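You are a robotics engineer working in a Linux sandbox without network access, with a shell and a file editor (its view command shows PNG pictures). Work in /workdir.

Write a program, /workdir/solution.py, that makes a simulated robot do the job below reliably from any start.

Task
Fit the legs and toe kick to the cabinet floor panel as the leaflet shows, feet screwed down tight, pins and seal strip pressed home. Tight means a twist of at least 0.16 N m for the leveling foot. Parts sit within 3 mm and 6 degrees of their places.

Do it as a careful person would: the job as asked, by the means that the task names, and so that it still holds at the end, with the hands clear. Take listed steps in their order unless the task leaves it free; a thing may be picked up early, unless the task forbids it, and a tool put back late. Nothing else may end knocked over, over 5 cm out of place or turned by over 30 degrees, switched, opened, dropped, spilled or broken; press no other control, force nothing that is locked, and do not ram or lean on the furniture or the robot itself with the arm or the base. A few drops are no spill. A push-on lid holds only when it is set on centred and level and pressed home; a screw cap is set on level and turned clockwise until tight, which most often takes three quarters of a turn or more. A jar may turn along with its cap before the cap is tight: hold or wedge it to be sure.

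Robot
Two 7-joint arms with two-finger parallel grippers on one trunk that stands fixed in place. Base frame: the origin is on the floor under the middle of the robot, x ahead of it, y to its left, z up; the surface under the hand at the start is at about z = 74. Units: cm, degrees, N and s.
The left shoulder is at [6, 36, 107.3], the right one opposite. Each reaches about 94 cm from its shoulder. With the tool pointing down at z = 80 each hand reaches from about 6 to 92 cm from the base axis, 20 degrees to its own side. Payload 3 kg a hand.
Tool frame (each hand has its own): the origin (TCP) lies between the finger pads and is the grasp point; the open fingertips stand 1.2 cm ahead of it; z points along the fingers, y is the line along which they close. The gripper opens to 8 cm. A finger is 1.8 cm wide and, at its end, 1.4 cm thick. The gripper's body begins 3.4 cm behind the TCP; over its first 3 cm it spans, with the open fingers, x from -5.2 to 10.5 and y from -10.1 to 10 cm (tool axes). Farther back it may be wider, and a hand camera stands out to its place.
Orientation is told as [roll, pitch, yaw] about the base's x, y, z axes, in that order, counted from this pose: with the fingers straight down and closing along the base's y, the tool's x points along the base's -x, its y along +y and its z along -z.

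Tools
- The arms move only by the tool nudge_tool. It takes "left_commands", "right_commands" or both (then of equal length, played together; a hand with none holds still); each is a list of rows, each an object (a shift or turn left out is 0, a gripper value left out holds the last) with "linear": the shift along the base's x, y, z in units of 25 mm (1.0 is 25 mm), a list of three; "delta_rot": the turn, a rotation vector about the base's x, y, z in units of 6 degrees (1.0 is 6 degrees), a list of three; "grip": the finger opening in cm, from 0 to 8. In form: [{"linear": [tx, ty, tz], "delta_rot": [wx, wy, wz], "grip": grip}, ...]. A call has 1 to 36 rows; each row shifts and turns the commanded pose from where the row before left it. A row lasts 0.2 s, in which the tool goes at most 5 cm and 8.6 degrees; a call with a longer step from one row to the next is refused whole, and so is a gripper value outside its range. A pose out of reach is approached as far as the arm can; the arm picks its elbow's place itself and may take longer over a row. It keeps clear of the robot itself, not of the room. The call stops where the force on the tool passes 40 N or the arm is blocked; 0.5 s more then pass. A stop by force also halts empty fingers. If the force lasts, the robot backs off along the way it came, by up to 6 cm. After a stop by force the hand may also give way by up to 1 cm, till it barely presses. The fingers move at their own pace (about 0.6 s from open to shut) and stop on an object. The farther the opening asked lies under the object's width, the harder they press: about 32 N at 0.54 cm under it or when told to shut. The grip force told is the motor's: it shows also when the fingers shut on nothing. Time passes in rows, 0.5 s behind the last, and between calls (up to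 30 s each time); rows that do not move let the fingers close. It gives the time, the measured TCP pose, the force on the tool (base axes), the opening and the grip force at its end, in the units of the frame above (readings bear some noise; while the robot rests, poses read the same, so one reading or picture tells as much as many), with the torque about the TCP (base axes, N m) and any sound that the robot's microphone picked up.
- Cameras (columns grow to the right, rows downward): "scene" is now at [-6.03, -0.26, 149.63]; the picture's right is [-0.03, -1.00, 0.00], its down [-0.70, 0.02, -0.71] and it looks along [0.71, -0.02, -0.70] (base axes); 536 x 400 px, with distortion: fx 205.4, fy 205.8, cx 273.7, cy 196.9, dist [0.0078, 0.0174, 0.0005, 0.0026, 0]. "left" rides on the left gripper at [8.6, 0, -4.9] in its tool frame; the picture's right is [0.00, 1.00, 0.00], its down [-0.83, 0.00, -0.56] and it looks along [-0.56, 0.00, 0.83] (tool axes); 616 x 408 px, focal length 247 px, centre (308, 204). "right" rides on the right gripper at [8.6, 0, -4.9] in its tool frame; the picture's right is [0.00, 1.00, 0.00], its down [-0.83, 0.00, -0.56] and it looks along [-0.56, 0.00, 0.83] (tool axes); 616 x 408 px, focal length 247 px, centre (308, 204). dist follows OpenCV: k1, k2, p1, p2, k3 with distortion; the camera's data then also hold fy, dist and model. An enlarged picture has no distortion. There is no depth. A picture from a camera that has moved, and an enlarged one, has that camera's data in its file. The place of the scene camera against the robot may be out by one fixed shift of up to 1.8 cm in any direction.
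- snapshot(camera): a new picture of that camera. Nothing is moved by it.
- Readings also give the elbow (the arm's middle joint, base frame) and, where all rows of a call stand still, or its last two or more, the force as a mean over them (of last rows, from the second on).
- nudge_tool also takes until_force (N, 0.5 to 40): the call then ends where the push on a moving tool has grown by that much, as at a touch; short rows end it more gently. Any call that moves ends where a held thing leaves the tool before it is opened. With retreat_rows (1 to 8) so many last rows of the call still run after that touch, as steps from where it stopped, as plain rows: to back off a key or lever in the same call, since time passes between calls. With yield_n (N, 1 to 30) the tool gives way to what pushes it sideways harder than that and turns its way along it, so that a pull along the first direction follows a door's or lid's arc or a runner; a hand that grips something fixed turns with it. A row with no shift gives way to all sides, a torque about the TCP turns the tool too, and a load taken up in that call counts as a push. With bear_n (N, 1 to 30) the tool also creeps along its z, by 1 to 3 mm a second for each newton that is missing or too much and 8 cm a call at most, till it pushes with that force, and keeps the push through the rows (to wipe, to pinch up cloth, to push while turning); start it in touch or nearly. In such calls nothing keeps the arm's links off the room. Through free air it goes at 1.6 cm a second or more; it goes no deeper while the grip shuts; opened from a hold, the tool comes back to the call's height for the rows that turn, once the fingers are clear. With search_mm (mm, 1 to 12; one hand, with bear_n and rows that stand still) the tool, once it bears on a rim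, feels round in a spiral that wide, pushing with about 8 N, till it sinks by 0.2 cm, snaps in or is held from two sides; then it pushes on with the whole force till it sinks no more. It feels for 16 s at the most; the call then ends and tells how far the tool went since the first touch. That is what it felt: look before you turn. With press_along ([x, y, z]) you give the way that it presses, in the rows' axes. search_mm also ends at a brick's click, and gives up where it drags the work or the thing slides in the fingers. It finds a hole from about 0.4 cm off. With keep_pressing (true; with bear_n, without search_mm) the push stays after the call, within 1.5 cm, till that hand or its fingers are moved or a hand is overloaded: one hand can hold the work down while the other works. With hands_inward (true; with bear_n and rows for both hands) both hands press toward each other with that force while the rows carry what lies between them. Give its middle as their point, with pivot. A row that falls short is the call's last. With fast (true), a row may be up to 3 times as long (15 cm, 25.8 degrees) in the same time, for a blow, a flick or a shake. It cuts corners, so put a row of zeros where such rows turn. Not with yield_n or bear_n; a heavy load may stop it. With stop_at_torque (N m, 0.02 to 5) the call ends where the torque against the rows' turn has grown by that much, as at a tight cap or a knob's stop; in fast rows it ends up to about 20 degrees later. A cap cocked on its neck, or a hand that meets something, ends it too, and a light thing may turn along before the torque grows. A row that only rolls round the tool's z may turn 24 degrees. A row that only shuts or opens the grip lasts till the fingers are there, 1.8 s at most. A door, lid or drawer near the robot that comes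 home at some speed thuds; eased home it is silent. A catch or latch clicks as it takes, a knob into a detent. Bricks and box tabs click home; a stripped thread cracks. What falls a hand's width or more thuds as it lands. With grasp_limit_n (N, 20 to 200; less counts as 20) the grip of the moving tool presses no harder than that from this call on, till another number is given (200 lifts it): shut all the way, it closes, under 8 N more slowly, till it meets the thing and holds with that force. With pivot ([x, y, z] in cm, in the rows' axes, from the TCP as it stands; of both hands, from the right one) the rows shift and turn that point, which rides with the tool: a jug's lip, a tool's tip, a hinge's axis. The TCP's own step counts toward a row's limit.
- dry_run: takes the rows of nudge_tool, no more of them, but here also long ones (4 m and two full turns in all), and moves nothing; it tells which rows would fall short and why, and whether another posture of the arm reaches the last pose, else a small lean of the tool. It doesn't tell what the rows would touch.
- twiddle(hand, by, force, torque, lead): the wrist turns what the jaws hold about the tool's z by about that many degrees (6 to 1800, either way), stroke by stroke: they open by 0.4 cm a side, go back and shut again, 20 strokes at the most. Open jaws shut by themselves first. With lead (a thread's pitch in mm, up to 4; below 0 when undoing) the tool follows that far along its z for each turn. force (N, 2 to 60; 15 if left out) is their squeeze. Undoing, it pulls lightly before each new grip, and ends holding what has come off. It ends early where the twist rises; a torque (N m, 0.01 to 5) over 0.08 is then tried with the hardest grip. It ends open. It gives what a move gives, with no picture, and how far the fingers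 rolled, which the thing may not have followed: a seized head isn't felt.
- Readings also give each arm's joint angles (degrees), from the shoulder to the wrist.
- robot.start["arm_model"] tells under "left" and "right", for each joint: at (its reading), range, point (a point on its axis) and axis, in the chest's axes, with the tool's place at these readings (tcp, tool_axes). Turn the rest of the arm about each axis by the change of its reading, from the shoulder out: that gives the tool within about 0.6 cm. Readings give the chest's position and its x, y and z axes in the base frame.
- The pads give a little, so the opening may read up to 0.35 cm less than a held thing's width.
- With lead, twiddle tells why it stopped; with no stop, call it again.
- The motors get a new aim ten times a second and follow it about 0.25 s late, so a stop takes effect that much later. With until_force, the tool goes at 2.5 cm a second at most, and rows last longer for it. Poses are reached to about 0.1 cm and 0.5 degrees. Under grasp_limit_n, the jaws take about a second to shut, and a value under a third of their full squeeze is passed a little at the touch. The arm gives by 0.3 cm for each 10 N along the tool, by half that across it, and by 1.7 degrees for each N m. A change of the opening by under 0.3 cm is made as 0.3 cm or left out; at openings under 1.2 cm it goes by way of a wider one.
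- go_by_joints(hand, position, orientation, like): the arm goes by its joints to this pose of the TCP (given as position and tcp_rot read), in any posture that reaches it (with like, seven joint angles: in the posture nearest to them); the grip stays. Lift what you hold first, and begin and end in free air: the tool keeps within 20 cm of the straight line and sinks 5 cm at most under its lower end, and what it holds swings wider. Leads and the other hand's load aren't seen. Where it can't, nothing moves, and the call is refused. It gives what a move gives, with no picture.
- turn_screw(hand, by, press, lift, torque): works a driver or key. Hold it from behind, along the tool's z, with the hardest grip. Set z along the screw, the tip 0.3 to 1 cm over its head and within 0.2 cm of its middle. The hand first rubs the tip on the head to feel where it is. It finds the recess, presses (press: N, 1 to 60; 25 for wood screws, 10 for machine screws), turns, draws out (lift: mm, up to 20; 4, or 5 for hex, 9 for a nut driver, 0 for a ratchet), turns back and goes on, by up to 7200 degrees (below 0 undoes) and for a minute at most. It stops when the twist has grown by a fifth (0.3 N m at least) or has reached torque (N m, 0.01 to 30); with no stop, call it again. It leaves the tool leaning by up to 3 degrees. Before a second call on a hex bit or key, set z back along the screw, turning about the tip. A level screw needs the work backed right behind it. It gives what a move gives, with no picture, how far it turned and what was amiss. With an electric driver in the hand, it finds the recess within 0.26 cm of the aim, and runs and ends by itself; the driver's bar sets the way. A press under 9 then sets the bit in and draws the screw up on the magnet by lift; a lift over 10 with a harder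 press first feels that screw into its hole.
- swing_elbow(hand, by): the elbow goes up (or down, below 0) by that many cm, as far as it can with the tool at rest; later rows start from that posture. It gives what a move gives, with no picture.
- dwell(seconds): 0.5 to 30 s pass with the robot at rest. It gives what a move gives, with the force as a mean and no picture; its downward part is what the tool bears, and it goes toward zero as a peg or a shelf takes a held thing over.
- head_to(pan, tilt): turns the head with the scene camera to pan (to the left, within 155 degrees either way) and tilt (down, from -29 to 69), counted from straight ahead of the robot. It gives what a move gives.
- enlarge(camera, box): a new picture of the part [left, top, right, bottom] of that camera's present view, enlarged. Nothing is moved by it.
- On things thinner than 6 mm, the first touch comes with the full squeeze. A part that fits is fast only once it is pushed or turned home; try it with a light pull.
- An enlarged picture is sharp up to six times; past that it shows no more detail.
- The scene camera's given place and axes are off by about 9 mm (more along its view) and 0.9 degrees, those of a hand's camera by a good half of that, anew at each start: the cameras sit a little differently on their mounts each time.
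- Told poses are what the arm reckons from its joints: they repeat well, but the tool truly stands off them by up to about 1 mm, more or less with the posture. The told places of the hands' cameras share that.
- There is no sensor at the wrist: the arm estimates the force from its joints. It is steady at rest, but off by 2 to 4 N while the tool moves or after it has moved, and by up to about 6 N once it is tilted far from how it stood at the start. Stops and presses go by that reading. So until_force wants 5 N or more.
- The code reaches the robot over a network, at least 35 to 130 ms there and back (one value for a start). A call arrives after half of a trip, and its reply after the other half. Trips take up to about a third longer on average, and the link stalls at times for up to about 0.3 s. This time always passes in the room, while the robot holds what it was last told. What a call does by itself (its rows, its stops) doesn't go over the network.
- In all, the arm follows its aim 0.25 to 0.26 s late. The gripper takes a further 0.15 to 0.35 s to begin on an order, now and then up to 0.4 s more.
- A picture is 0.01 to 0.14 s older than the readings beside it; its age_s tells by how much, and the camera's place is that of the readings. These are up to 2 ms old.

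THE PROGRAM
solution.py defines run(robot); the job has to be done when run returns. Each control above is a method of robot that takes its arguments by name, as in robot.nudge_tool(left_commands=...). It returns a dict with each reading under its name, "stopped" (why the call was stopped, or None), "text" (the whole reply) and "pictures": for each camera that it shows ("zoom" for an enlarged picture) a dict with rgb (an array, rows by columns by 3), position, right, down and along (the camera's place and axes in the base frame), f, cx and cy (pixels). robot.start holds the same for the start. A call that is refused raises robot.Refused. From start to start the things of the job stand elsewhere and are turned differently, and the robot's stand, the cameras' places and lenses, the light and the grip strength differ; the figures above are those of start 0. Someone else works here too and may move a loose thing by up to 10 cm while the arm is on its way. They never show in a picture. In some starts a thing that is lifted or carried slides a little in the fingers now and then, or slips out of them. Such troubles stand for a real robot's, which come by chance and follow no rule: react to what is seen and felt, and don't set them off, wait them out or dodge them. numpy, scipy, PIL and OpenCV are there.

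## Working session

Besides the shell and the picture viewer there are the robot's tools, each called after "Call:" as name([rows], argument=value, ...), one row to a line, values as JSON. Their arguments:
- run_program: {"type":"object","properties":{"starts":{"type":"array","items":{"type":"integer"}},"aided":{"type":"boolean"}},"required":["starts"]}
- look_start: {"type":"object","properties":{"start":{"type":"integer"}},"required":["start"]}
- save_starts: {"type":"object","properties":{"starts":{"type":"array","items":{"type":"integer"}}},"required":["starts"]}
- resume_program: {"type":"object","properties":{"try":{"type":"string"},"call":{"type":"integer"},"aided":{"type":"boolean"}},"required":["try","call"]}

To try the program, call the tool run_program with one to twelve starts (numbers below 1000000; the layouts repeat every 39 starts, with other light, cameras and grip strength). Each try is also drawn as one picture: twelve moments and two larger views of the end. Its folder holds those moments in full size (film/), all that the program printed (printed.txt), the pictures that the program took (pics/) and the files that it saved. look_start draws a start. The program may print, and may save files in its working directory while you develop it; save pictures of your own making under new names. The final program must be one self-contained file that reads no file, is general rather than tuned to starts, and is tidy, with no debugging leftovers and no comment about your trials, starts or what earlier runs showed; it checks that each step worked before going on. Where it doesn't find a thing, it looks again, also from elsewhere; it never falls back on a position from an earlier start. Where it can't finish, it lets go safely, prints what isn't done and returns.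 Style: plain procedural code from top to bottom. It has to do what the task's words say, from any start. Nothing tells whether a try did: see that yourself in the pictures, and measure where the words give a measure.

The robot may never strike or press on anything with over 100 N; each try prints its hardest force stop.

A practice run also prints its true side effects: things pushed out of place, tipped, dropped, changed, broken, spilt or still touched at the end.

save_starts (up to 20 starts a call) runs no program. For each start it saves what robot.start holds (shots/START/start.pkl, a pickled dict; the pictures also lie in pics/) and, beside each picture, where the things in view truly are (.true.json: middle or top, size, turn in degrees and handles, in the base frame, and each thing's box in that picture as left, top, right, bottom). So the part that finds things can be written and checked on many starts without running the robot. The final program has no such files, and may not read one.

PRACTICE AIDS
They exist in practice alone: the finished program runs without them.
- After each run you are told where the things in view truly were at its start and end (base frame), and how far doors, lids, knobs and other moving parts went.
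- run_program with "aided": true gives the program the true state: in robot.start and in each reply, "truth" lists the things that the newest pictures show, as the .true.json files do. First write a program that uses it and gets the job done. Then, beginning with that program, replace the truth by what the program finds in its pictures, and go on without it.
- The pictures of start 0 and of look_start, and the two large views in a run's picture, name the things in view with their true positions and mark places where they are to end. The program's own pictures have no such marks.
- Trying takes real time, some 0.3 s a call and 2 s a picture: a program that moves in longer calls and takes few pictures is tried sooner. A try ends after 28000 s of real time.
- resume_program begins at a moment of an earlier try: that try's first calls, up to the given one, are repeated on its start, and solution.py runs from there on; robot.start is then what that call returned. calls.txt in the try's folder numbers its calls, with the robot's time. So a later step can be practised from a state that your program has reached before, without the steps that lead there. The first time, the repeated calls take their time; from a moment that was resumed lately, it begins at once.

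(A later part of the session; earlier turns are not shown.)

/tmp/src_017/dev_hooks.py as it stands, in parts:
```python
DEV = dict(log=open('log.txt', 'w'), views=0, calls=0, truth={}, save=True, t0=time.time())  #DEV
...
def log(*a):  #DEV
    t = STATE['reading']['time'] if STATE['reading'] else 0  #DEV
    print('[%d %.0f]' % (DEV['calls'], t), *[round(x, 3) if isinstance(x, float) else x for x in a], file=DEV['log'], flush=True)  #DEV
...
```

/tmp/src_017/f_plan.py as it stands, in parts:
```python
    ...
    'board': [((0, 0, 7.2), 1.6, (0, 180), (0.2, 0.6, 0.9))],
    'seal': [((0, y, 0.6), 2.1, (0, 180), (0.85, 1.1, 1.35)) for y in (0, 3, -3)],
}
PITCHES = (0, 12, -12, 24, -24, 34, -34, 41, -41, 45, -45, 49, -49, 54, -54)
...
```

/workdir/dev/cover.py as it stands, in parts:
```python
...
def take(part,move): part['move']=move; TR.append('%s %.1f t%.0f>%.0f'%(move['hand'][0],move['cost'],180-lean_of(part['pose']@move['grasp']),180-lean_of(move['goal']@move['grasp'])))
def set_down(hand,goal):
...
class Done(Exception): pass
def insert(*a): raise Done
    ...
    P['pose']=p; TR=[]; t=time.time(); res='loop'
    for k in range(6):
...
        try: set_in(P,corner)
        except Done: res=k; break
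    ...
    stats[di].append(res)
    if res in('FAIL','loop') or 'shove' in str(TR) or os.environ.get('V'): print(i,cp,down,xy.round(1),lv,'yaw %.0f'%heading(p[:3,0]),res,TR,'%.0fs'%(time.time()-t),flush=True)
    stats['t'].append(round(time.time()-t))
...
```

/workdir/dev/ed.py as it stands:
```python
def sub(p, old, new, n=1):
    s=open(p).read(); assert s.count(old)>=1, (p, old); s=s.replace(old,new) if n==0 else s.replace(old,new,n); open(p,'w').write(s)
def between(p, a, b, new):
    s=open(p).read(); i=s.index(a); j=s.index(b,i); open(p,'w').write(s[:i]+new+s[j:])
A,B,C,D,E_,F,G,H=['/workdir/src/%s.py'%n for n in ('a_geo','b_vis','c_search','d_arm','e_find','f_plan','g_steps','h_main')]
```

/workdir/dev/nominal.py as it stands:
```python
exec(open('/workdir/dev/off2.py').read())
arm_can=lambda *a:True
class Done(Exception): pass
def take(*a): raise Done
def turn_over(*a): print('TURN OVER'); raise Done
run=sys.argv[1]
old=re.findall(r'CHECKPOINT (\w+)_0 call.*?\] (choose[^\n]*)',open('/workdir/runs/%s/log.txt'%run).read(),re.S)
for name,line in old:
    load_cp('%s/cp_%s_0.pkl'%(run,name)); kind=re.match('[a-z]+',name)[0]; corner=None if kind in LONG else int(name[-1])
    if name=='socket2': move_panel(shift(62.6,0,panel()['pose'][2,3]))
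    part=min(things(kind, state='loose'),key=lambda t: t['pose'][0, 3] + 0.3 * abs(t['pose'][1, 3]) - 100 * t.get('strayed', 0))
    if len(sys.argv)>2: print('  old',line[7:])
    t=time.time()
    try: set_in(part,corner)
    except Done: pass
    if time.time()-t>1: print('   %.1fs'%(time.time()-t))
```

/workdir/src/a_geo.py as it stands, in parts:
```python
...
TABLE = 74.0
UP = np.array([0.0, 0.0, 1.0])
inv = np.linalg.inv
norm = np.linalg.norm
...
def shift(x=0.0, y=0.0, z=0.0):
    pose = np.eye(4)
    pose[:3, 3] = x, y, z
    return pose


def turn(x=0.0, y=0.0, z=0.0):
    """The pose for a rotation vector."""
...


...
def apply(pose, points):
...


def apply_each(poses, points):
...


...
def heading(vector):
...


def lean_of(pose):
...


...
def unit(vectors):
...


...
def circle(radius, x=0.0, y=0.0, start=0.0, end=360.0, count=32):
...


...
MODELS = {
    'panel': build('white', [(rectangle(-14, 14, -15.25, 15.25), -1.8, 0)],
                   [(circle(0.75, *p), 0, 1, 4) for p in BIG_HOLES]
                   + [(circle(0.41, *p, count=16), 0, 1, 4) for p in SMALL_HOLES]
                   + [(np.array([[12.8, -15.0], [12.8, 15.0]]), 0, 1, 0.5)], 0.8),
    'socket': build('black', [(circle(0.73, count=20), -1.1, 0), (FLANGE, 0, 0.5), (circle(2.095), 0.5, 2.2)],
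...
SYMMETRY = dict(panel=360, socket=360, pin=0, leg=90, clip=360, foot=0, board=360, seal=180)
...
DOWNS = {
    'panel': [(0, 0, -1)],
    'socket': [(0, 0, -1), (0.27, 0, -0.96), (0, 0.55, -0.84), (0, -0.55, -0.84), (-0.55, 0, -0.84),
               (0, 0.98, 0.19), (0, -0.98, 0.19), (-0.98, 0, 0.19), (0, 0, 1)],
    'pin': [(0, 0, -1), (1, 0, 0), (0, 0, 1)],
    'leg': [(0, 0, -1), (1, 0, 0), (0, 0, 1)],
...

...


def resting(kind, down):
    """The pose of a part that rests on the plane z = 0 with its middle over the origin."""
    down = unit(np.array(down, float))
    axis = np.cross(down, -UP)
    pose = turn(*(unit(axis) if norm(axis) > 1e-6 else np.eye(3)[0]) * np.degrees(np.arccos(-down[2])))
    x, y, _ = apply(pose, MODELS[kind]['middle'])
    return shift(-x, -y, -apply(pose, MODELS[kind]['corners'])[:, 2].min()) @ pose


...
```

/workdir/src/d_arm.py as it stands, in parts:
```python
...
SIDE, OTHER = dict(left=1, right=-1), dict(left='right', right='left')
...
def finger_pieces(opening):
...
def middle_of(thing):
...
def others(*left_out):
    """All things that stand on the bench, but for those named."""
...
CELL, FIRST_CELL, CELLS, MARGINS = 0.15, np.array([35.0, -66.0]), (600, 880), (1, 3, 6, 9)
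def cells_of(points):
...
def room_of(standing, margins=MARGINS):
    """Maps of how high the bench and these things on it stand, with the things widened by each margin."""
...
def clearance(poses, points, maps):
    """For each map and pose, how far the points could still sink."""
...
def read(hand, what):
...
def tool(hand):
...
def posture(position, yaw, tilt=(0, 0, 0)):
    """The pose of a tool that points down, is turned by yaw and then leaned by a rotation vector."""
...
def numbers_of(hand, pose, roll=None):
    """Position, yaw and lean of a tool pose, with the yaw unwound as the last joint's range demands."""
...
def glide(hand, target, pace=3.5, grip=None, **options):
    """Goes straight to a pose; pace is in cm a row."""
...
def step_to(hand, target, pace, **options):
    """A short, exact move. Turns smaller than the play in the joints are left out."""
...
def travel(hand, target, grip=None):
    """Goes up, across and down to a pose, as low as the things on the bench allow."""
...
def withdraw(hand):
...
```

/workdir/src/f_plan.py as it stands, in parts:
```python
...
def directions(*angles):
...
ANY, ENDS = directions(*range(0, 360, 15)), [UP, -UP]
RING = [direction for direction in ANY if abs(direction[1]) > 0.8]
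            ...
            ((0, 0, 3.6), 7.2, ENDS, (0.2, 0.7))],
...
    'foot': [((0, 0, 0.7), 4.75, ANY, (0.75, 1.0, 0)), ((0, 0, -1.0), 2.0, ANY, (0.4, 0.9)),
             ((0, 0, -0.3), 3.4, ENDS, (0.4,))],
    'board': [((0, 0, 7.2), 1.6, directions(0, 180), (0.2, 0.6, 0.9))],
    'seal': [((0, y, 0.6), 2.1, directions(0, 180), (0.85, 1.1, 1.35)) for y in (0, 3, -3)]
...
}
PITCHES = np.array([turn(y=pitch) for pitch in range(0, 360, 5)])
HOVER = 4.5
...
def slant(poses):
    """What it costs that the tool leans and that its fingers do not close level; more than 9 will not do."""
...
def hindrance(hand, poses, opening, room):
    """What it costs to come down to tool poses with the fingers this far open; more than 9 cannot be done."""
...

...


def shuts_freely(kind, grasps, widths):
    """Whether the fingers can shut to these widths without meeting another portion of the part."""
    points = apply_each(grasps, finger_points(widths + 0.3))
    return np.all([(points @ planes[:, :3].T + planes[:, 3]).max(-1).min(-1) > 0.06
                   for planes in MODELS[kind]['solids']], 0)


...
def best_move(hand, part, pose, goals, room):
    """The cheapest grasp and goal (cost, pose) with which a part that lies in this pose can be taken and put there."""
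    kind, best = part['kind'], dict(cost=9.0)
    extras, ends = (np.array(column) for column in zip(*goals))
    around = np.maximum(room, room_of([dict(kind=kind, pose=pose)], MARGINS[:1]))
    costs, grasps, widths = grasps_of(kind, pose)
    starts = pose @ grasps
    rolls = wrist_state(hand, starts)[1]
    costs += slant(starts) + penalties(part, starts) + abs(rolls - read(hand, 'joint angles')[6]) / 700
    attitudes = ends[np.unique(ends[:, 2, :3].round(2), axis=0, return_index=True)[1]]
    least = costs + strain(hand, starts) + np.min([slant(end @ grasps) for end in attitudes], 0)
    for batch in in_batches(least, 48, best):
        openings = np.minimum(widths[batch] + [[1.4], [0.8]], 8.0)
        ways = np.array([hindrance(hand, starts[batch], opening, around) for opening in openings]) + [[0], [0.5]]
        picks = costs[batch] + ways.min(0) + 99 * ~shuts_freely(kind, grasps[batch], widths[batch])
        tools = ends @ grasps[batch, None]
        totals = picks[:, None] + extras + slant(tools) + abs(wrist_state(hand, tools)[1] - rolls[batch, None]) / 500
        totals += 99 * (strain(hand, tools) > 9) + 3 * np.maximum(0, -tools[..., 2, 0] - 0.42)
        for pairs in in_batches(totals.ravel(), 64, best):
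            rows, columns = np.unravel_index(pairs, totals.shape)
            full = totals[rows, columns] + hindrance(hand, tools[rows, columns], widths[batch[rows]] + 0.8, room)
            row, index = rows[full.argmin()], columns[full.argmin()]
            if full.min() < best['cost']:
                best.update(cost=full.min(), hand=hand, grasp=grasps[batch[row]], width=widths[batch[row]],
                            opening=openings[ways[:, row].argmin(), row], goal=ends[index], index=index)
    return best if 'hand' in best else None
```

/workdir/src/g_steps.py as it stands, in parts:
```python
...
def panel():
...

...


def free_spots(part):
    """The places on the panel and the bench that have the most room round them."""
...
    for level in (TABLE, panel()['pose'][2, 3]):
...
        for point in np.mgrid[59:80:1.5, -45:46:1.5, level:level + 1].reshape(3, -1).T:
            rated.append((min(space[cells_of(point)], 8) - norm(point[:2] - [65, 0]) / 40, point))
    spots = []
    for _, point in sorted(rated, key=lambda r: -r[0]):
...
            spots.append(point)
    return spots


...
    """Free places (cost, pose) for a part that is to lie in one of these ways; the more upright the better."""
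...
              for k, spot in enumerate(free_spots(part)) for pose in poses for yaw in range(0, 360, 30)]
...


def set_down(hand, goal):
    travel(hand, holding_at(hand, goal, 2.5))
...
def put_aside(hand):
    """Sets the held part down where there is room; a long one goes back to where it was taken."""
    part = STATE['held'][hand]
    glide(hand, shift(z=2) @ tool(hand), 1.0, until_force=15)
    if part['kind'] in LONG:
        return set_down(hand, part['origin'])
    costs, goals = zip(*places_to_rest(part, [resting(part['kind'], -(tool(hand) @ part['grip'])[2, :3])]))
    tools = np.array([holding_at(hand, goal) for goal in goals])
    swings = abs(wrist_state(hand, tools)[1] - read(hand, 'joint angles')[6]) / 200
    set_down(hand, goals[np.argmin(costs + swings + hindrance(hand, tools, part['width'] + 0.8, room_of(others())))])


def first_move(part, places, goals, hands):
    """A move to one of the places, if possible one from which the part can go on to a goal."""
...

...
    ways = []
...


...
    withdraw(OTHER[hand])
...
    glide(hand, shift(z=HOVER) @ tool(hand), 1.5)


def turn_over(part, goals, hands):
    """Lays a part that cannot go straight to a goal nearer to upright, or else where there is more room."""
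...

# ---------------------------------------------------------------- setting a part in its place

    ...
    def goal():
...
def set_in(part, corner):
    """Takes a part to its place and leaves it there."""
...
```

```bash
cd /workdir; pkill -f cover.py
cat > /tmp/e.py <<'E'
exec(open('/workdir/dev/ed.py').read())
between(A,"# The ways in which a part may be set down","def resting(",'''# The leans at which a part may be set down on its way to upright; from some of them it topples further.
LEANS = dict(socket=(0, 30, 50, 100), pin=(90, 120), leg=(0, 90, 120), clip=(0, 25, 56, 70, 90), foot=(0, 55, 75, 90),
             board=(), seal=(0, 56))


''')
sub(F,"""    'clip': [((0, 0, 0.6), 4.3, RING, (0.85, 1.05, 0)), ((0.575, 0, 0.6), 5.45, directions(0, 180), (0.85, 1.05, 0))],
""","""    'clip': [((0, 0, 0.6), 4.3, RING, (0.85, 1.05, 0)), ((0.575, 0, 0.6), 5.45, directions(0, 180), (0.85, 1.05, 0)),
             ((3.15, 0, 2.4), 2.0, directions(90, 270), (0.3, 0.8)),
             *(((x, y, 0.6), 1.2, ENDS, (0.5,)) for x, y in circle(1.9, start=110, end=250, count=3))],
""")
sub(F,"""for y in (0, 3, -3)],
""","""for y in (0, 3, -3)]
            + [((0, 0, 0.6), 1.2, ENDS, (0, 0.5))],
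""")
between(G,"def free_spots(","def set_down(",'''def space_map(heights, level):
    """For each cell, how far it is to the nearest thing that stands higher than a level."""
    return CELL * cv2.distanceTransform((heights < level + 0.25).astype(np.uint8), cv2.DIST_L2, 5)


def free_spots(part):
    """The places on the panel and the bench that have the most room round them."""
    heights, rated = room_of(others(part), [0])[0], []
    for level in (TABLE, panel()['pose'][2, 3]):
        space = space_map(level + abs(heights - level), level)
        for point in np.mgrid[59:80:1.5, -45:46:1.5, level:level + 1].reshape(3, -1).T:
            rated.append((min(space[cells_of(point)], 8) - norm(point[:2] - [65, 0]) / 40, point))
    spots = []
    for _, point in sorted(rated, key=lambda r: -r[0]):
        if len(spots) < 3 and all(norm(point - spot) > 6 for spot in spots):
            spots.append(point)
    return spots


def places_to_rest(part, poses):
    """Free places (cost, pose) for a part that is to lie in one of these ways; the more upright the better."""
    places = [(0.2 * k + lean_of(pose) / 25, shift(*spot) @ turn(z=yaw) @ pose)
              for k, spot in enumerate(free_spots(part)) for pose in poses for yaw in range(0, 360, 30)]
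    heights = room_of(others(part), [0])[0]
    return [(cost, pose) for cost, pose in places if clearance(pose, MODELS[part['kind']]['skin'], heights) > -0.3]


''')
sub(G,"places_to_rest(part, [-(tool(hand) @ part['grip'])[2, :3]]))","places_to_rest(part, [resting(part['kind'], -(tool(hand) @ part['grip'])[2, :3])]))")
between(G,"def turn_over(","# ---------------------------------------------------------------- setting a part",'''def shove(part, hands):
    """Pushes a part that no hand can take toward more room, with the fingers shut."""
    skin, middle = MODELS[part['kind']]['skin'], middle_of(part)
    points, room = apply(part['pose'], skin), room_of(others(part), (0, *MARGINS))
    around, floor = np.maximum(room[1:], room_of([part], MARGINS[:1])), points[:, 2].min()
    space = sum(np.minimum(space_map(room[0], floor + height), 4 + height) for height in (0.3, 4))
    attitudes = np.array([posture([0, 0, 0], yaw) @ turn(y=pitch) for yaw in range(0, 360, 15) for pitch in (0, 20, 35, -20)])
    attitudes[:, 2, 3] = floor + 0.2 + abs(attitudes[:, 2, :3]) @ [0.92, 0, 1.2]
    ways = []
    for hand, direction, length, rise in product(hands, ANY, (2, 4, 6), (0, 0.5 * (points[:, 2].max() - floor))):
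        slides = np.array([shift(*direction * s) for s in np.arange(0.5, length + 1.1, 0.5)])
        end = middle + length * direction
        if end[0] > 55 and clearance(slides @ part['pose'], skin, room[0]).min() > -0.4:
            behind = ((points - middle) @ direction).min() - 0.5 - abs(direction @ attitudes[:, :3, :2]) @ [1.0, 1.7]
            starts = shift(*middle[:2], rise) @ attitudes
            starts[:, :3, 3] += np.outer(behind, direction)
            costs = np.max([hindrance(hand, starts, 0, around)]
                           + [hindrance(hand, slide @ starts, 0, room[1:]) for slide in slides[::-3]], 0)
            costs += slant(starts) + rise + penalties(part, starts) - (space[cells_of(end)] - space[cells_of(middle)]) / 2
            ways.append((costs.min(), hand, starts[costs.argmin()], slides[-1]))
    cost, hand, start, slide = min(ways, key=lambda way: way[0], default=(99, None, None, None))
    if cost > 50:
        part.update(state='lost', missed=[*part['missed'], middle])
        raise RuntimeError(f"the {part['kind']} lies where no hand can get at it")
    log('shove', part['kind'], hand, cost, numbers_of(hand, start).round(1), slide[:3, 3])  #DEV
    part['barred'].append((start, 1.0))
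    push(hand, start, slide @ start)
    part.update(state='lost', pose=slide @ part['pose'])


def push(hand, start, end):
    withdraw(OTHER[hand])
    travel(hand, shift(z=HOVER) @ start, 0)
    step_to(hand, start, 0.8, until_force=10)
    step_to(hand, end, 0.5, until_force=10)
    glide(hand, shift(z=HOVER) @ tool(hand), 1.5)


def turn_over(part, goals, hands):
    """Lays a part that cannot go straight to a goal nearer to upright, or else where there is more room."""
    kind, lean, down = part['kind'], lean_of(part['pose']), -part['pose'][2, :3]
    poses = [shift(z=0.7 * (less > 0)) @ resting(kind, apply(turn(z=heading(down) + side) @ turn(y=-less), -UP))
             for less in LEANS[kind] if less < lean - 10 for side in range(0, 360, 90 if lean > 150 else 360)]
    better = places_to_rest(part, poses)
    move = first_move(part, better, goals, hands)
    move = move or first_move(part, places_to_rest(part, [resting(kind, down)]), goals + better, hands)
    if move is None:
        return shove(part, hands)
    take(part, move)
    set_down(move['hand'], move['goal'])


''')
sub(F,"""    for other, penalty in part['barred']:
        costs += penalty * (norm((starts - other) * [1, 1, 1, 0.15], axis=(1, 2)) < 0.35)
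""","")
sub(F,"costs += slant(starts) + abs(rolls","costs += slant(starts) + penalties(part, starts) + abs(rolls")
sub(F,"def shuts_freely(",'''def penalties(part, poses):
    """What it costs to try tool poses again that have not worked with this part."""
    return sum(cost * (norm((poses - other) * [1, 1, 1, 0.15], axis=(1, 2)) < 0.35) for other, cost in part['barred'])


def shuts_freely(''')
s=open('/workdir/dev/cover.py').read()
s=s.replace("class Done(","def push(hand,a,b): TR.append('shove %s %s'%(hand[0],(b-a)[:2,3].round(1)))\nclass Done(")
s=s.replace("def set_down(hand,goal): P['pose']=goal; TR[-1]+=' lean %.0f'%lean_of(goal)","""def set_down(hand,goal):
    k=P['kind']; d=-goal[2,:3]; h=heading(d) if SYMMETRY[k] in (0,90) else 0
    ds=[apply(turn(z=h),unit(np.array(x,float))) for x in DOWNS[k]]; e=max(ds,key=lambda x:x@d-0.25*x[2]*(k=='clip')-9*(k=='pin' and x[2]<0))
    g=turn(z=heading((goal@inv(resting(k,d)))[:3,0]))@resting(k,e); m=apply(goal,MODELS[k]['middle'])
    P['pose']=shift(*m[:2],float(H[cells_of(m)]))@g; TR[-1]+=' lean %.0f>%.0f'%(lean_of(goal),lean_of(g))""")
s=s.replace("    for k in range(6):\n        try: set_in(P,corner)","    for k in range(6):\n        P['state']='loose'\n        try: set_in(P,corner)")
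s=s.replace("    if res in('FAIL','loop') or","    if res in('FAIL','loop') or 'shove' in str(TR) or")
open('/workdir/dev/cover.py','w').write(s)
E
python3 /tmp/e.py;  (timeout 270 python3 dev/cover.py pin 30 > /tmp/c1.txt 2>&1;  timeout 270 python3 dev/cover.py foot 40 >> /tmp/c1.txt 2>&1 ) & timeout 550 python3 dev/cover.py clip 50 | cut -c1-260; cut -c1-260 /tmp/c1.txt
```

```text
2 clip2_0 (0.35, 0.94, 0) [ 78.3 -33.3] 74.0 yaw -139 loop ['r 7.5 t25>32 lean 70>90', 'r 6.2 t10>22 lean 70>90', 'r 5.6 t0>20 lean 70>90', 'r 5.6 t0>20 lean 70>90', 'r 5.6 t0>20 lean 70>90', 'r 5.6 t0>20 lean 70>90'] 3s
3 clip2_0 (0.35, -0.94, 0) [ 70.6 -19.1] 74.60002136230469 yaw 44 FAIL [] 1s
6 clip2_0 (1, 0, 0) [ 77.6 -14.8] 74.0 yaw -99 FAIL [] 1s
7 clip3_0 (0.35, 0.94, 0) [ 85.1 -27. ] 75.20001983642578 yaw 13 FAIL ['shove r [3. 0.]', 'shove r [2.6 1.5]'] 3s
8 clip2_0 (0.35, -0.94, 0) [ 85.2 -23. ] 74.0 yaw -109 FAIL ['shove r [4.3 2.5]'] 1s
10 clip2_0 (0, 0, -1) [ 82.4 -12.1] 74.0 yaw 177 FAIL [] 1s
11 clip3_0 (1, 0, 0) [ 78.3 -15. ] 74.0 yaw -82 FAIL [] 1s
12 clip3_0 (0.35, 0.94, 0) [ 89.2 -28.1] 74.0 yaw 124 FAIL ['shove r [3. 0.]', 'shove r [0. 3.]'] 2s
16 clip3_0 (1, 0, 0) [ 78.2 -14.6] 74.0 yaw -80 FAIL [] 1s
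17 clip3_0 (0.35, 0.94, 0) [ 74.4 -13.7] 75.73114776611328 yaw 94 loop ['r 6.5 t5>34 lean 56>90', 'r 6.0 t0>34 lean 56>90', 'r 5.6 t0>20 lean 70>90', 'r 5.6 t0>20 lean 70>90', 'r 5.6 t0>20 lean 70>90', 'r 5.6 t0>20 lean 70>90'] 8s
18 clip2_0 (0.35, -0.94, 0) [71.  -2.1] 75.77950286865234 yaw -163 loop ['r 5.7 t5>20 lean 70>90', 'r 5.5 t5>20 lean 70>90', 'r 5.3 t0>20 lean 70>90', 'r 5.3 t0>20 lean 70>90', 'r 5.3 t0>20 lean 70>90', 'r 5.3 t0>20 lean 70>90'] 3s
21 clip2_0 (1, 0, 0) [ 77.7 -12.8] 74.0 yaw 97 FAIL [] 2s
22 clip2_0 (0.35, 0.94, 0) [ 78.1 -31.8] 74.0 yaw 23 loop ['r 6.7 t5>20 lean 70>90', 'r 5.7 t0>20 lean 70>90', 'r 5.7 t0>20 lean 70>90', 'r 5.7 t0>20 lean 70>90', 'r 5.7 t0>20 lean 70>90', 'r 5.7 t0>20 lean 70>90'] 3s
23 clip3_0 (0.35, -0.94, 0) [ 85.1 -36.8] 74.0 yaw 149 loop ['r 5.6 t0>20 lean 70>90', 'r 5.3 t0>20 lean 70>90', 'r 5.3 t0>20 lean 70>90', 'r 5.3 t0>20 lean 70>90', 'r 5.3 t0>20 lean 70>90', 'r 5.3 t0>20 lean 70>90'] 3s
27 clip3_0 (0.35, 0.94, 0) [ 78.8 -30.3] 74.0 yaw 168 loop ['shove r [-7.  0.]', 'r 6.8 t20>39 lean 56>90', 'r 5.7 t0>20 lean 70>90', 'r 5.6 t20>39 lean 56>90', 'r 5.7 t0>20 lean 70>90', 'r 5.6 t20>39 lean 56>90'] 6s
28 clip2_0 (0.35, -0.94, 0) [71.8  2.3] 75.77950286865234 yaw 79 loop ['r 5.5 t0>20 lean 70>90', 'r 5.7 t5>20 lean 70>90', 'r 5.4 t5>21 lean 70>90', 'r 5.4 t5>21 lean 70>90', 'r 5.4 t5>21 lean 70>90', 'r 5.4 t5>21 lean 70>90'] 4s
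32 clip2_0 (0.35, 0.94, 0) [75.2 -2.7] 75.77950286865234 yaw -164 loop ['r 5.6 t20>39 lean 56>90', 'r 5.8 t0>20 lean 70>90', 'r 5.7 t0>20 lean 70>90', 'r 5.7 t0>20 lean 70>90', 'r 5.7 t0>20 lean 70>90', 'r 5.7 t0>20 lean 70>90'] 2s
36 clip3_0 (1, 0, 0) [ 73.9 -17.3] 74.0 yaw -154 FAIL [] 1s
37 clip2_0 (0.35, 0.94, 0) [69.7 -2.4] 75.77950286865234 yaw 18 loop ['r 6.2 t5>21 lean 70>90', 'r 6.2 t10>22 lean 70>90', 'r 5.6 t0>20 lean 70>90', 'r 5.6 t0>20 lean 70>90', 'r 5.6 t0>20 lean 70>90', 'r 5.6 t0>20 lean 70>90'] 2s
38 clip3_0 (0.35, -0.94, 0) [ 84.6 -36.6] 74.0 yaw 139 loop ['r 5.5 t0>20 lean 70>90', 'r 5.3 t0>20 lean 70>90', 'r 5.3 t0>20 lean 70>90', 'r 5.3 t0>20 lean 70>90', 'r 5.3 t0>20 lean 70>90', 'r 5.3 t0>20 lean 70>90'] 2s
39 clip2_0 (-0.39, 0, 0.92) [ 81.8 -13.9] 74.0 yaw 23 FAIL [] 1s
41 clip3_0 (1, 0, 0) [ 78.6 -14.1] 74.0 yaw 63 FAIL [] 1s
42 clip2_0 (0.35, 0.94, 0) [71.6  1.4] 75.77950286865234 yaw 16 loop ['r 7.5 t5>20 lean 70>90', 'r 5.6 t0>20 lean 70>90', 'r 5.6 t0>20 lean 70>90', 'r 5.6 t0>20 lean 70>90', 'r 5.6 t0>20 lean 70>90', 'r 5.6 t0>20 lean 70>90'] 2s
43 clip2_0 (0.35, -0.94, 0) [70.3  2.6] 75.73139953613281 yaw 27 loop ['r 5.6 t5>20 lean 70>90', 'r 5.6 t5>20 lean 70>90', 'r 5.6 t5>20 lean 70>90', 'r 5.6 t5>20 lean 70>90', 'r 5.6 t5>20 lean 70>90', 'r 5.6 t5>20 lean 70>90'] 3s
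47 clip3_0 (0.35, 0.94, 0) [ 76.6 -26.9] 75.20001983642578 yaw 164 3 ['shove r [-6.8 -1.8]', 'shove r [ 6.8 -1.8]', 'r 5.2 t36>37 lean 25>0', 'r 0.5 t0>0'] 3s
48 clip3_0 (0.35, -0.94, 0) [ 78.8 -40.5] 74.0 yaw -88 loop ['r 5.3 t0>20 lean 70>90', 'r 5.3 t0>20 lean 70>90', 'r 5.3 t0>20 lean 70>90', 'r 5.3 t0>20 lean 70>90', 'r 5.3 t0>20 lean 70>90', 'r 5.3 t0>20 lean 70>90'] 2s
49 clip2_0 (-0.39, 0, 0.92) [ 84.1 -12.3] 74.0 yaw 4 FAIL [] 1s
clip (0, 0, -1) [0, 0, 'FAIL', 0, 0, 0, 0, 0, 0, 0]
clip t [0, 0, 3, 1, 3, 0, 1, 3, 1, 1, 1, 1, 2, 0, 4, 0, 1, 8, 3, 3, 0, 2, 3, 3, 3, 0, 2, 6, 4, 4, 0, 2, 2, 0, 2, 0, 1, 2, 2, 1, 0, 1, 2, 3, 1, 0, 1, 3, 2, 1]
clip (1, 0, 0) [1, 'FAIL', 'FAIL', 'FAIL', 'FAIL', 2, 2, 'FAIL', 'FAIL', 1]
clip (0.35, 0.94, 0) ['loop', 'FAIL', 'FAIL', 'loop', 'loop', 'loop', 'loop', 'loop', 'loop', 3]
clip (0.35, -0.94, 0) ['FAIL', 'FAIL', 1, 'loop', 'loop', 'loop', 1, 'loop', 'loop', 'loop']
clip (-0.39, 0, 0.92) [1, 1, 2, 1, 2, 2, 1, 'FAIL', 1, 'FAIL']
7 pin3_0 (1, 0, 0) [76.7 22.4] 74.0 yaw 34 loop ['shove l [0. 3.]', 'shove l [0. 3.]', 'shove l [ 0. -5.]', 'shove l [0. 3.]', 'shove l [ 0. -3.]', 'shove l [ 0. -3.]'] 10s
```

```bash
cd /workdir && cat > /tmp/e.py <<'E'
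exec(open('/workdir/dev/ed.py').read())
sub(A,"clip=(0, 25, 56, 70, 90)","clip=(0, 25, 56, 90)")
between(G,"def shove(","def push(",'''def ways_to_shove(part, hands):
    """Pushes with the shut fingers that a part is free to follow: cost, hand, the tool's first pose, the shift."""
    skin, middle = MODELS[part['kind']]['skin'], middle_of(part)
    points, room = apply(part['pose'], skin), room_of(others(part), (0, *MARGINS))
    around, floor = np.maximum(room[1:], room_of([part], MARGINS[:1])), points[:, 2].min()
    space = sum(np.minimum(space_map(room[0], floor + height), 4 + height) for height in (0.3, 4))
    tilts = [np.zeros(3), *(lean * axis for lean in (15, 30) for axis in ANY[::3])]
    attitudes = np.array([posture([0, 0, 0], yaw, tilt) for yaw in range(0, 360, 15) for tilt in tilts])
    tips = apply_each(attitudes, np.vstack(finger_pieces(0)[::2]))
    for hand, direction, rise in product(hands, ANY[::2], (0.2, 0.6 * (points[:, 2].max() - floor))):
        starts, behind = attitudes.copy(), ((points - middle) @ direction).min() - 0.5 - (tips @ direction).max(1)
        starts[:, :3, 3] = middle + np.outer(behind, direction)
        starts[:, 2, 3] = floor + rise - tips[..., 2].min(1)
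        costs, least = hindrance(hand, starts, 0, around), slant(starts) + penalties(part, starts) + rise
        for length in range(1, 11):
            slide, end, free = shift(*length * direction), middle + length * direction, costs < 9
            if not free.any() or end[0] < 55 or clearance(slide @ part['pose'], skin, room[0]) < -0.4:
                break
            costs[free] = np.maximum(costs[free], hindrance(hand, slide @ starts[free], 0, room[1:]))
            if costs.min() < 9 and length % 2 == 0:
                best = np.argmin(costs + least)
                yield costs[best] + least[best] + length / 20 - space[cells_of(end)] / 2, hand, starts[best], slide


def shove(part, goals, hands):
    """Pushes a part that no hand can take toward more room, if possible to where it can go on to a goal."""
    ways, room = sorted(ways_to_shove(part, hands), key=lambda way: way[0]), room_of(others(part))
    if not ways:
        part.update(state='lost', missed=[*part['missed'], middle_of(part)])
        raise RuntimeError(f"the {part['kind']} lies where no hand can get at it")
    _, hand, start, slide = next((way for way in ways[:30] if best_move(way[1], part, way[3] @ part['pose'], goals, room)),
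                                 ways[0])
    log('shove', part['kind'], hand, numbers_of(hand, start).round(1), slide[:3, 3])  #DEV
    part['barred'].append((start, 1.0))
    push(hand, start, slide @ start)
    part.update(state='lost', pose=slide @ part['pose'])


''')
sub(G,"""    better = places_to_rest(part, poses)
    move = first_move(part, better, goals, hands)
    move = move or first_move(part, places_to_rest(part, [resting(kind, down)]), goals + better, hands)
    if move is None:
        return shove(part, hands)
""","""    better, roomier = places_to_rest(part, poses), places_to_rest(part, [resting(kind, down)])
    move = first_move(part, better, goals, hands) or first_move(part, roomier, goals + better, hands)
    if move is None:
        return shove(part, roomier or goals, hands)
""")
s=open('/workdir/dev/cover.py').read()
s=s.replace("x@d-0.25*x[2]*(k=='clip')","x@d-0.4*x[2]*(k=='clip' and x[2]<0)")
s=s.replace("res,TR,","res,' | '.join(TR[:4]),")
open('/workdir/dev/cover.py','w').write(s)
E
python3 /tmp/e.py;  (timeout 250 python3 dev/cover.py pin 30 0 1,1,1,1,1,2 > /tmp/c1.txt 2>&1;  timeout 300 python3 dev/cover.py foot 40 >> /tmp/c1.txt 2>&1 ) & timeout 550 python3 dev/cover.py clip 50 | cut -c1-200; wait; cut -c1-200 /tmp/c1.txt
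```

```text
3 clip2_0 (0.35, -0.94, 0) [ 70.6 -19.1] 74.60002136230469 yaw 44 FAIL  1s
6 clip2_0 (1, 0, 0) [ 77.6 -14.8] 74.0 yaw -99 FAIL  2s
7 clip3_0 (0.35, 0.94, 0) [ 85.1 -27. ] 75.20001983642578 yaw 13 3 shove r [ 8.7 -5. ] | r 6.9 t25>25 lean 90>90 | r 6.0 t0>34 lean 56>0 | r 0.3 t0>0 4s
8 clip2_0 (0.35, -0.94, 0) [ 85.2 -23. ] 74.0 yaw -109 FAIL shove r [3.5 2. ] 2s
10 clip2_0 (0, 0, -1) [ 82.4 -12.1] 74.0 yaw 177 FAIL shove r [ 1.  -1.7] | shove r [ 1.  -1.7] | shove r [ 0. -2.] 9s
11 clip3_0 (1, 0, 0) [ 78.3 -15. ] 74.0 yaw -82 FAIL  2s
12 clip3_0 (0.35, 0.94, 0) [ 89.2 -28.1] 74.0 yaw 124 FAIL shove r [1.7 1. ] | shove r [1.7 1. ] | shove r [0. 2.] | shove r [1.7 1. ] 4s
16 clip3_0 (1, 0, 0) [ 78.2 -14.6] 74.0 yaw -80 FAIL  2s
21 clip2_0 (1, 0, 0) [ 77.7 -12.8] 74.0 yaw 97 4 shove r [ 1.7 -1. ] | shove r [2. 0.] | shove r [3.5 2. ] | r 4.8 t21>23 lean 56>0 11s
27 clip3_0 (0.35, 0.94, 0) [ 78.8 -30.3] 74.0 yaw 168 2 shove r [10.  0.] | r 7.2 t15>37 lean 56>0 | r 0.6 t0>0 3s
36 clip3_0 (1, 0, 0) [ 73.9 -17.3] 74.0 yaw -154 FAIL shove r [-2.  0.] | shove r [-2.  0.] 5s
39 clip2_0 (-0.39, 0, 0.92) [ 81.8 -13.9] 74.0 yaw 23 FAIL shove r [1.7 1. ] | shove r [ 1.  -1.7] | shove r [ 0. -2.] 5s
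41 clip3_0 (1, 0, 0) [ 78.6 -14.1] 74.0 yaw 63 FAIL shove r [ 1.7 -1. ] | shove r [ 1.  -1.7] | shove r [2. 0.] | shove r [2. 0.] 8s
47 clip3_0 (0.35, 0.94, 0) [ 76.6 -26.9] 75.20001983642578 yaw 164 2 shove r [ 8.7 -5. ] | r 4.6 t48>23 lean 25>0 | r 0.4 t0>0 3s
49 clip2_0 (-0.39, 0, 0.92) [ 84.1 -12.3] 74.0 yaw 4 FAIL shove r [ 1.  -1.7] | shove r [ 1.  -1.7] | shove r [ 1.  -1.7] 5s
clip (0, 0, -1) [0, 0, 'FAIL', 0, 0, 0, 0, 0, 0, 0]
clip t [0, 1, 0, 1, 3, 0, 2, 4, 2, 3, 9, 2, 4, 1, 5, 0, 2, 1, 1, 4, 0, 11, 1, 1, 4, 0, 1, 3, 1, 3, 0, 2, 0, 1, 2, 0, 5, 0, 0, 5, 0, 8, 0, 1, 2, 0, 1, 3, 1, 5]
clip (1, 0, 0) [1, 'FAIL', 'FAIL', 'FAIL', 4, 1, 2, 'FAIL', 'FAIL', 1]
clip (0.35, 0.94, 0) [1, 3, 'FAIL', 1, 1, 2, 1, 1, 1, 2]
clip (0.35, -0.94, 0) ['FAIL', 'FAIL', 1, 1, 1, 1, 1, 1, 1, 1]
clip (-0.39, 0, 0.92) [1, 1, 2, 1, 2, 2, 1, 'FAIL', 1, 'FAIL']
7 pin3_0 (1, 0, 0) [76.7 22.4] 74.0 yaw 34 2 shove l [0. 8.] | l 6.5 t15>15 lean 90>90 | l 4.1 t35>55 7s
23 pin3_0 (0, 0, 1) [71.4 41.2] 76.5999984741211 yaw 129 loop l 6.3 t5>55 lean 120>90 | l 3.6 t0>0 lean 90>90 | l 3.6 t0>0 lean 90>90 | l 3.6 t0>0 lean 90>90 22s
28 pin0_0 (1, 0, 0) [61.4 17.3] 74.0 yaw -130 loop shove l [2. 0.] | shove l [-2.  0.] | shove r [2. 0.] | shove l [2. 0.] 74s
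pin (1, 0, 0) [1, 0, 1, 0, 0, 1, 2, 0, 0, 0, 0, 1, 0, 0, 1, 1, 0, 0, 1, 1, 0, 0, 0, 0, 'loop']
pin t [1, 0, 1, 0, 0, 8, 1, 7, 0, 0, 0, 15, 0, 3, 0, 0, 1, 12, 1, 0, 0, 1, 1, 22, 0, 0, 0, 0, 74, 8]
pin (0, 0, 1) [2, 3, 2, 'loop', 2]
0, 1, 0, 16, 1, 7, 0, 0, 2, 1]
foot (0.82, 0, -0.57) [0, 'FAIL', 2, 0, 0, 0, 0, 0, 'FAIL', 0]
foot (1, 0, 0) [0, 'FAIL', 1, 0, 0, 0, 0, 0, 1, 1]
foot (0, 0, 1) [1, 1, 1, 1, 2, 1, 1, 1, 'FAIL', 1]
5 foot0_0 (0.82, 0, -0.57) [58.6 -9.6] 75.84601593017578 yaw -94 1 shove r [0. 6.] | r 1.7 t0>55 6s
6 foot0_0 (1, 0, 0) [ 60.5 -17.3] 74.0 yaw -121 FAIL  2s
9 foot1_0 (0.82, 0, -0.57) [ 58.8 -27.1] 75.20001983642578 yaw -29 1 shove r [1.7 1. ] | r 3.9 t24>50 9s
33 foot0_0 (0.82, 0, -0.57) [ 59.3 -11.4] 75.69564056396484 yaw -125 1 shove r [0. 8.] | l 3.2 t15>45 7s
35 foot0_0 (0, 0, 1) [ 58.7 -14. ] 75.84601593017578 yaw -16 loop shove r [ 0. -2.] | shove r [-1.7  1. ] | shove r [-1.  -1.7] | shove l [1.7 1. ] 105s
foot (0, 0, -1) [0, 0, 0, 0, 0, 0, 0, 0, 0, 0]
foot t [0, 0, 0, 1, 0, 6, 2, 1, 0, 9, 1, 1, 0, 0, 0, 1, 0, 0, 0, 5, 0, 0, 0, 1, 0, 0, 0, 1, 0, 0, 0, 1, 0, 7, 1, 105, 1, 0, 3, 1]
foot (0.82, 0, -0.57) [0, 1, 1, 0, 0, 0, 0, 0, 1, 0]
foot (1, 0, 0) [0, 'FAIL', 1, 0, 0, 0, 0, 0, 1, 1]
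foot (0, 0, 1) [1, 1, 1, 1, 2, 1, 1, 1, 'loop', 1]
```

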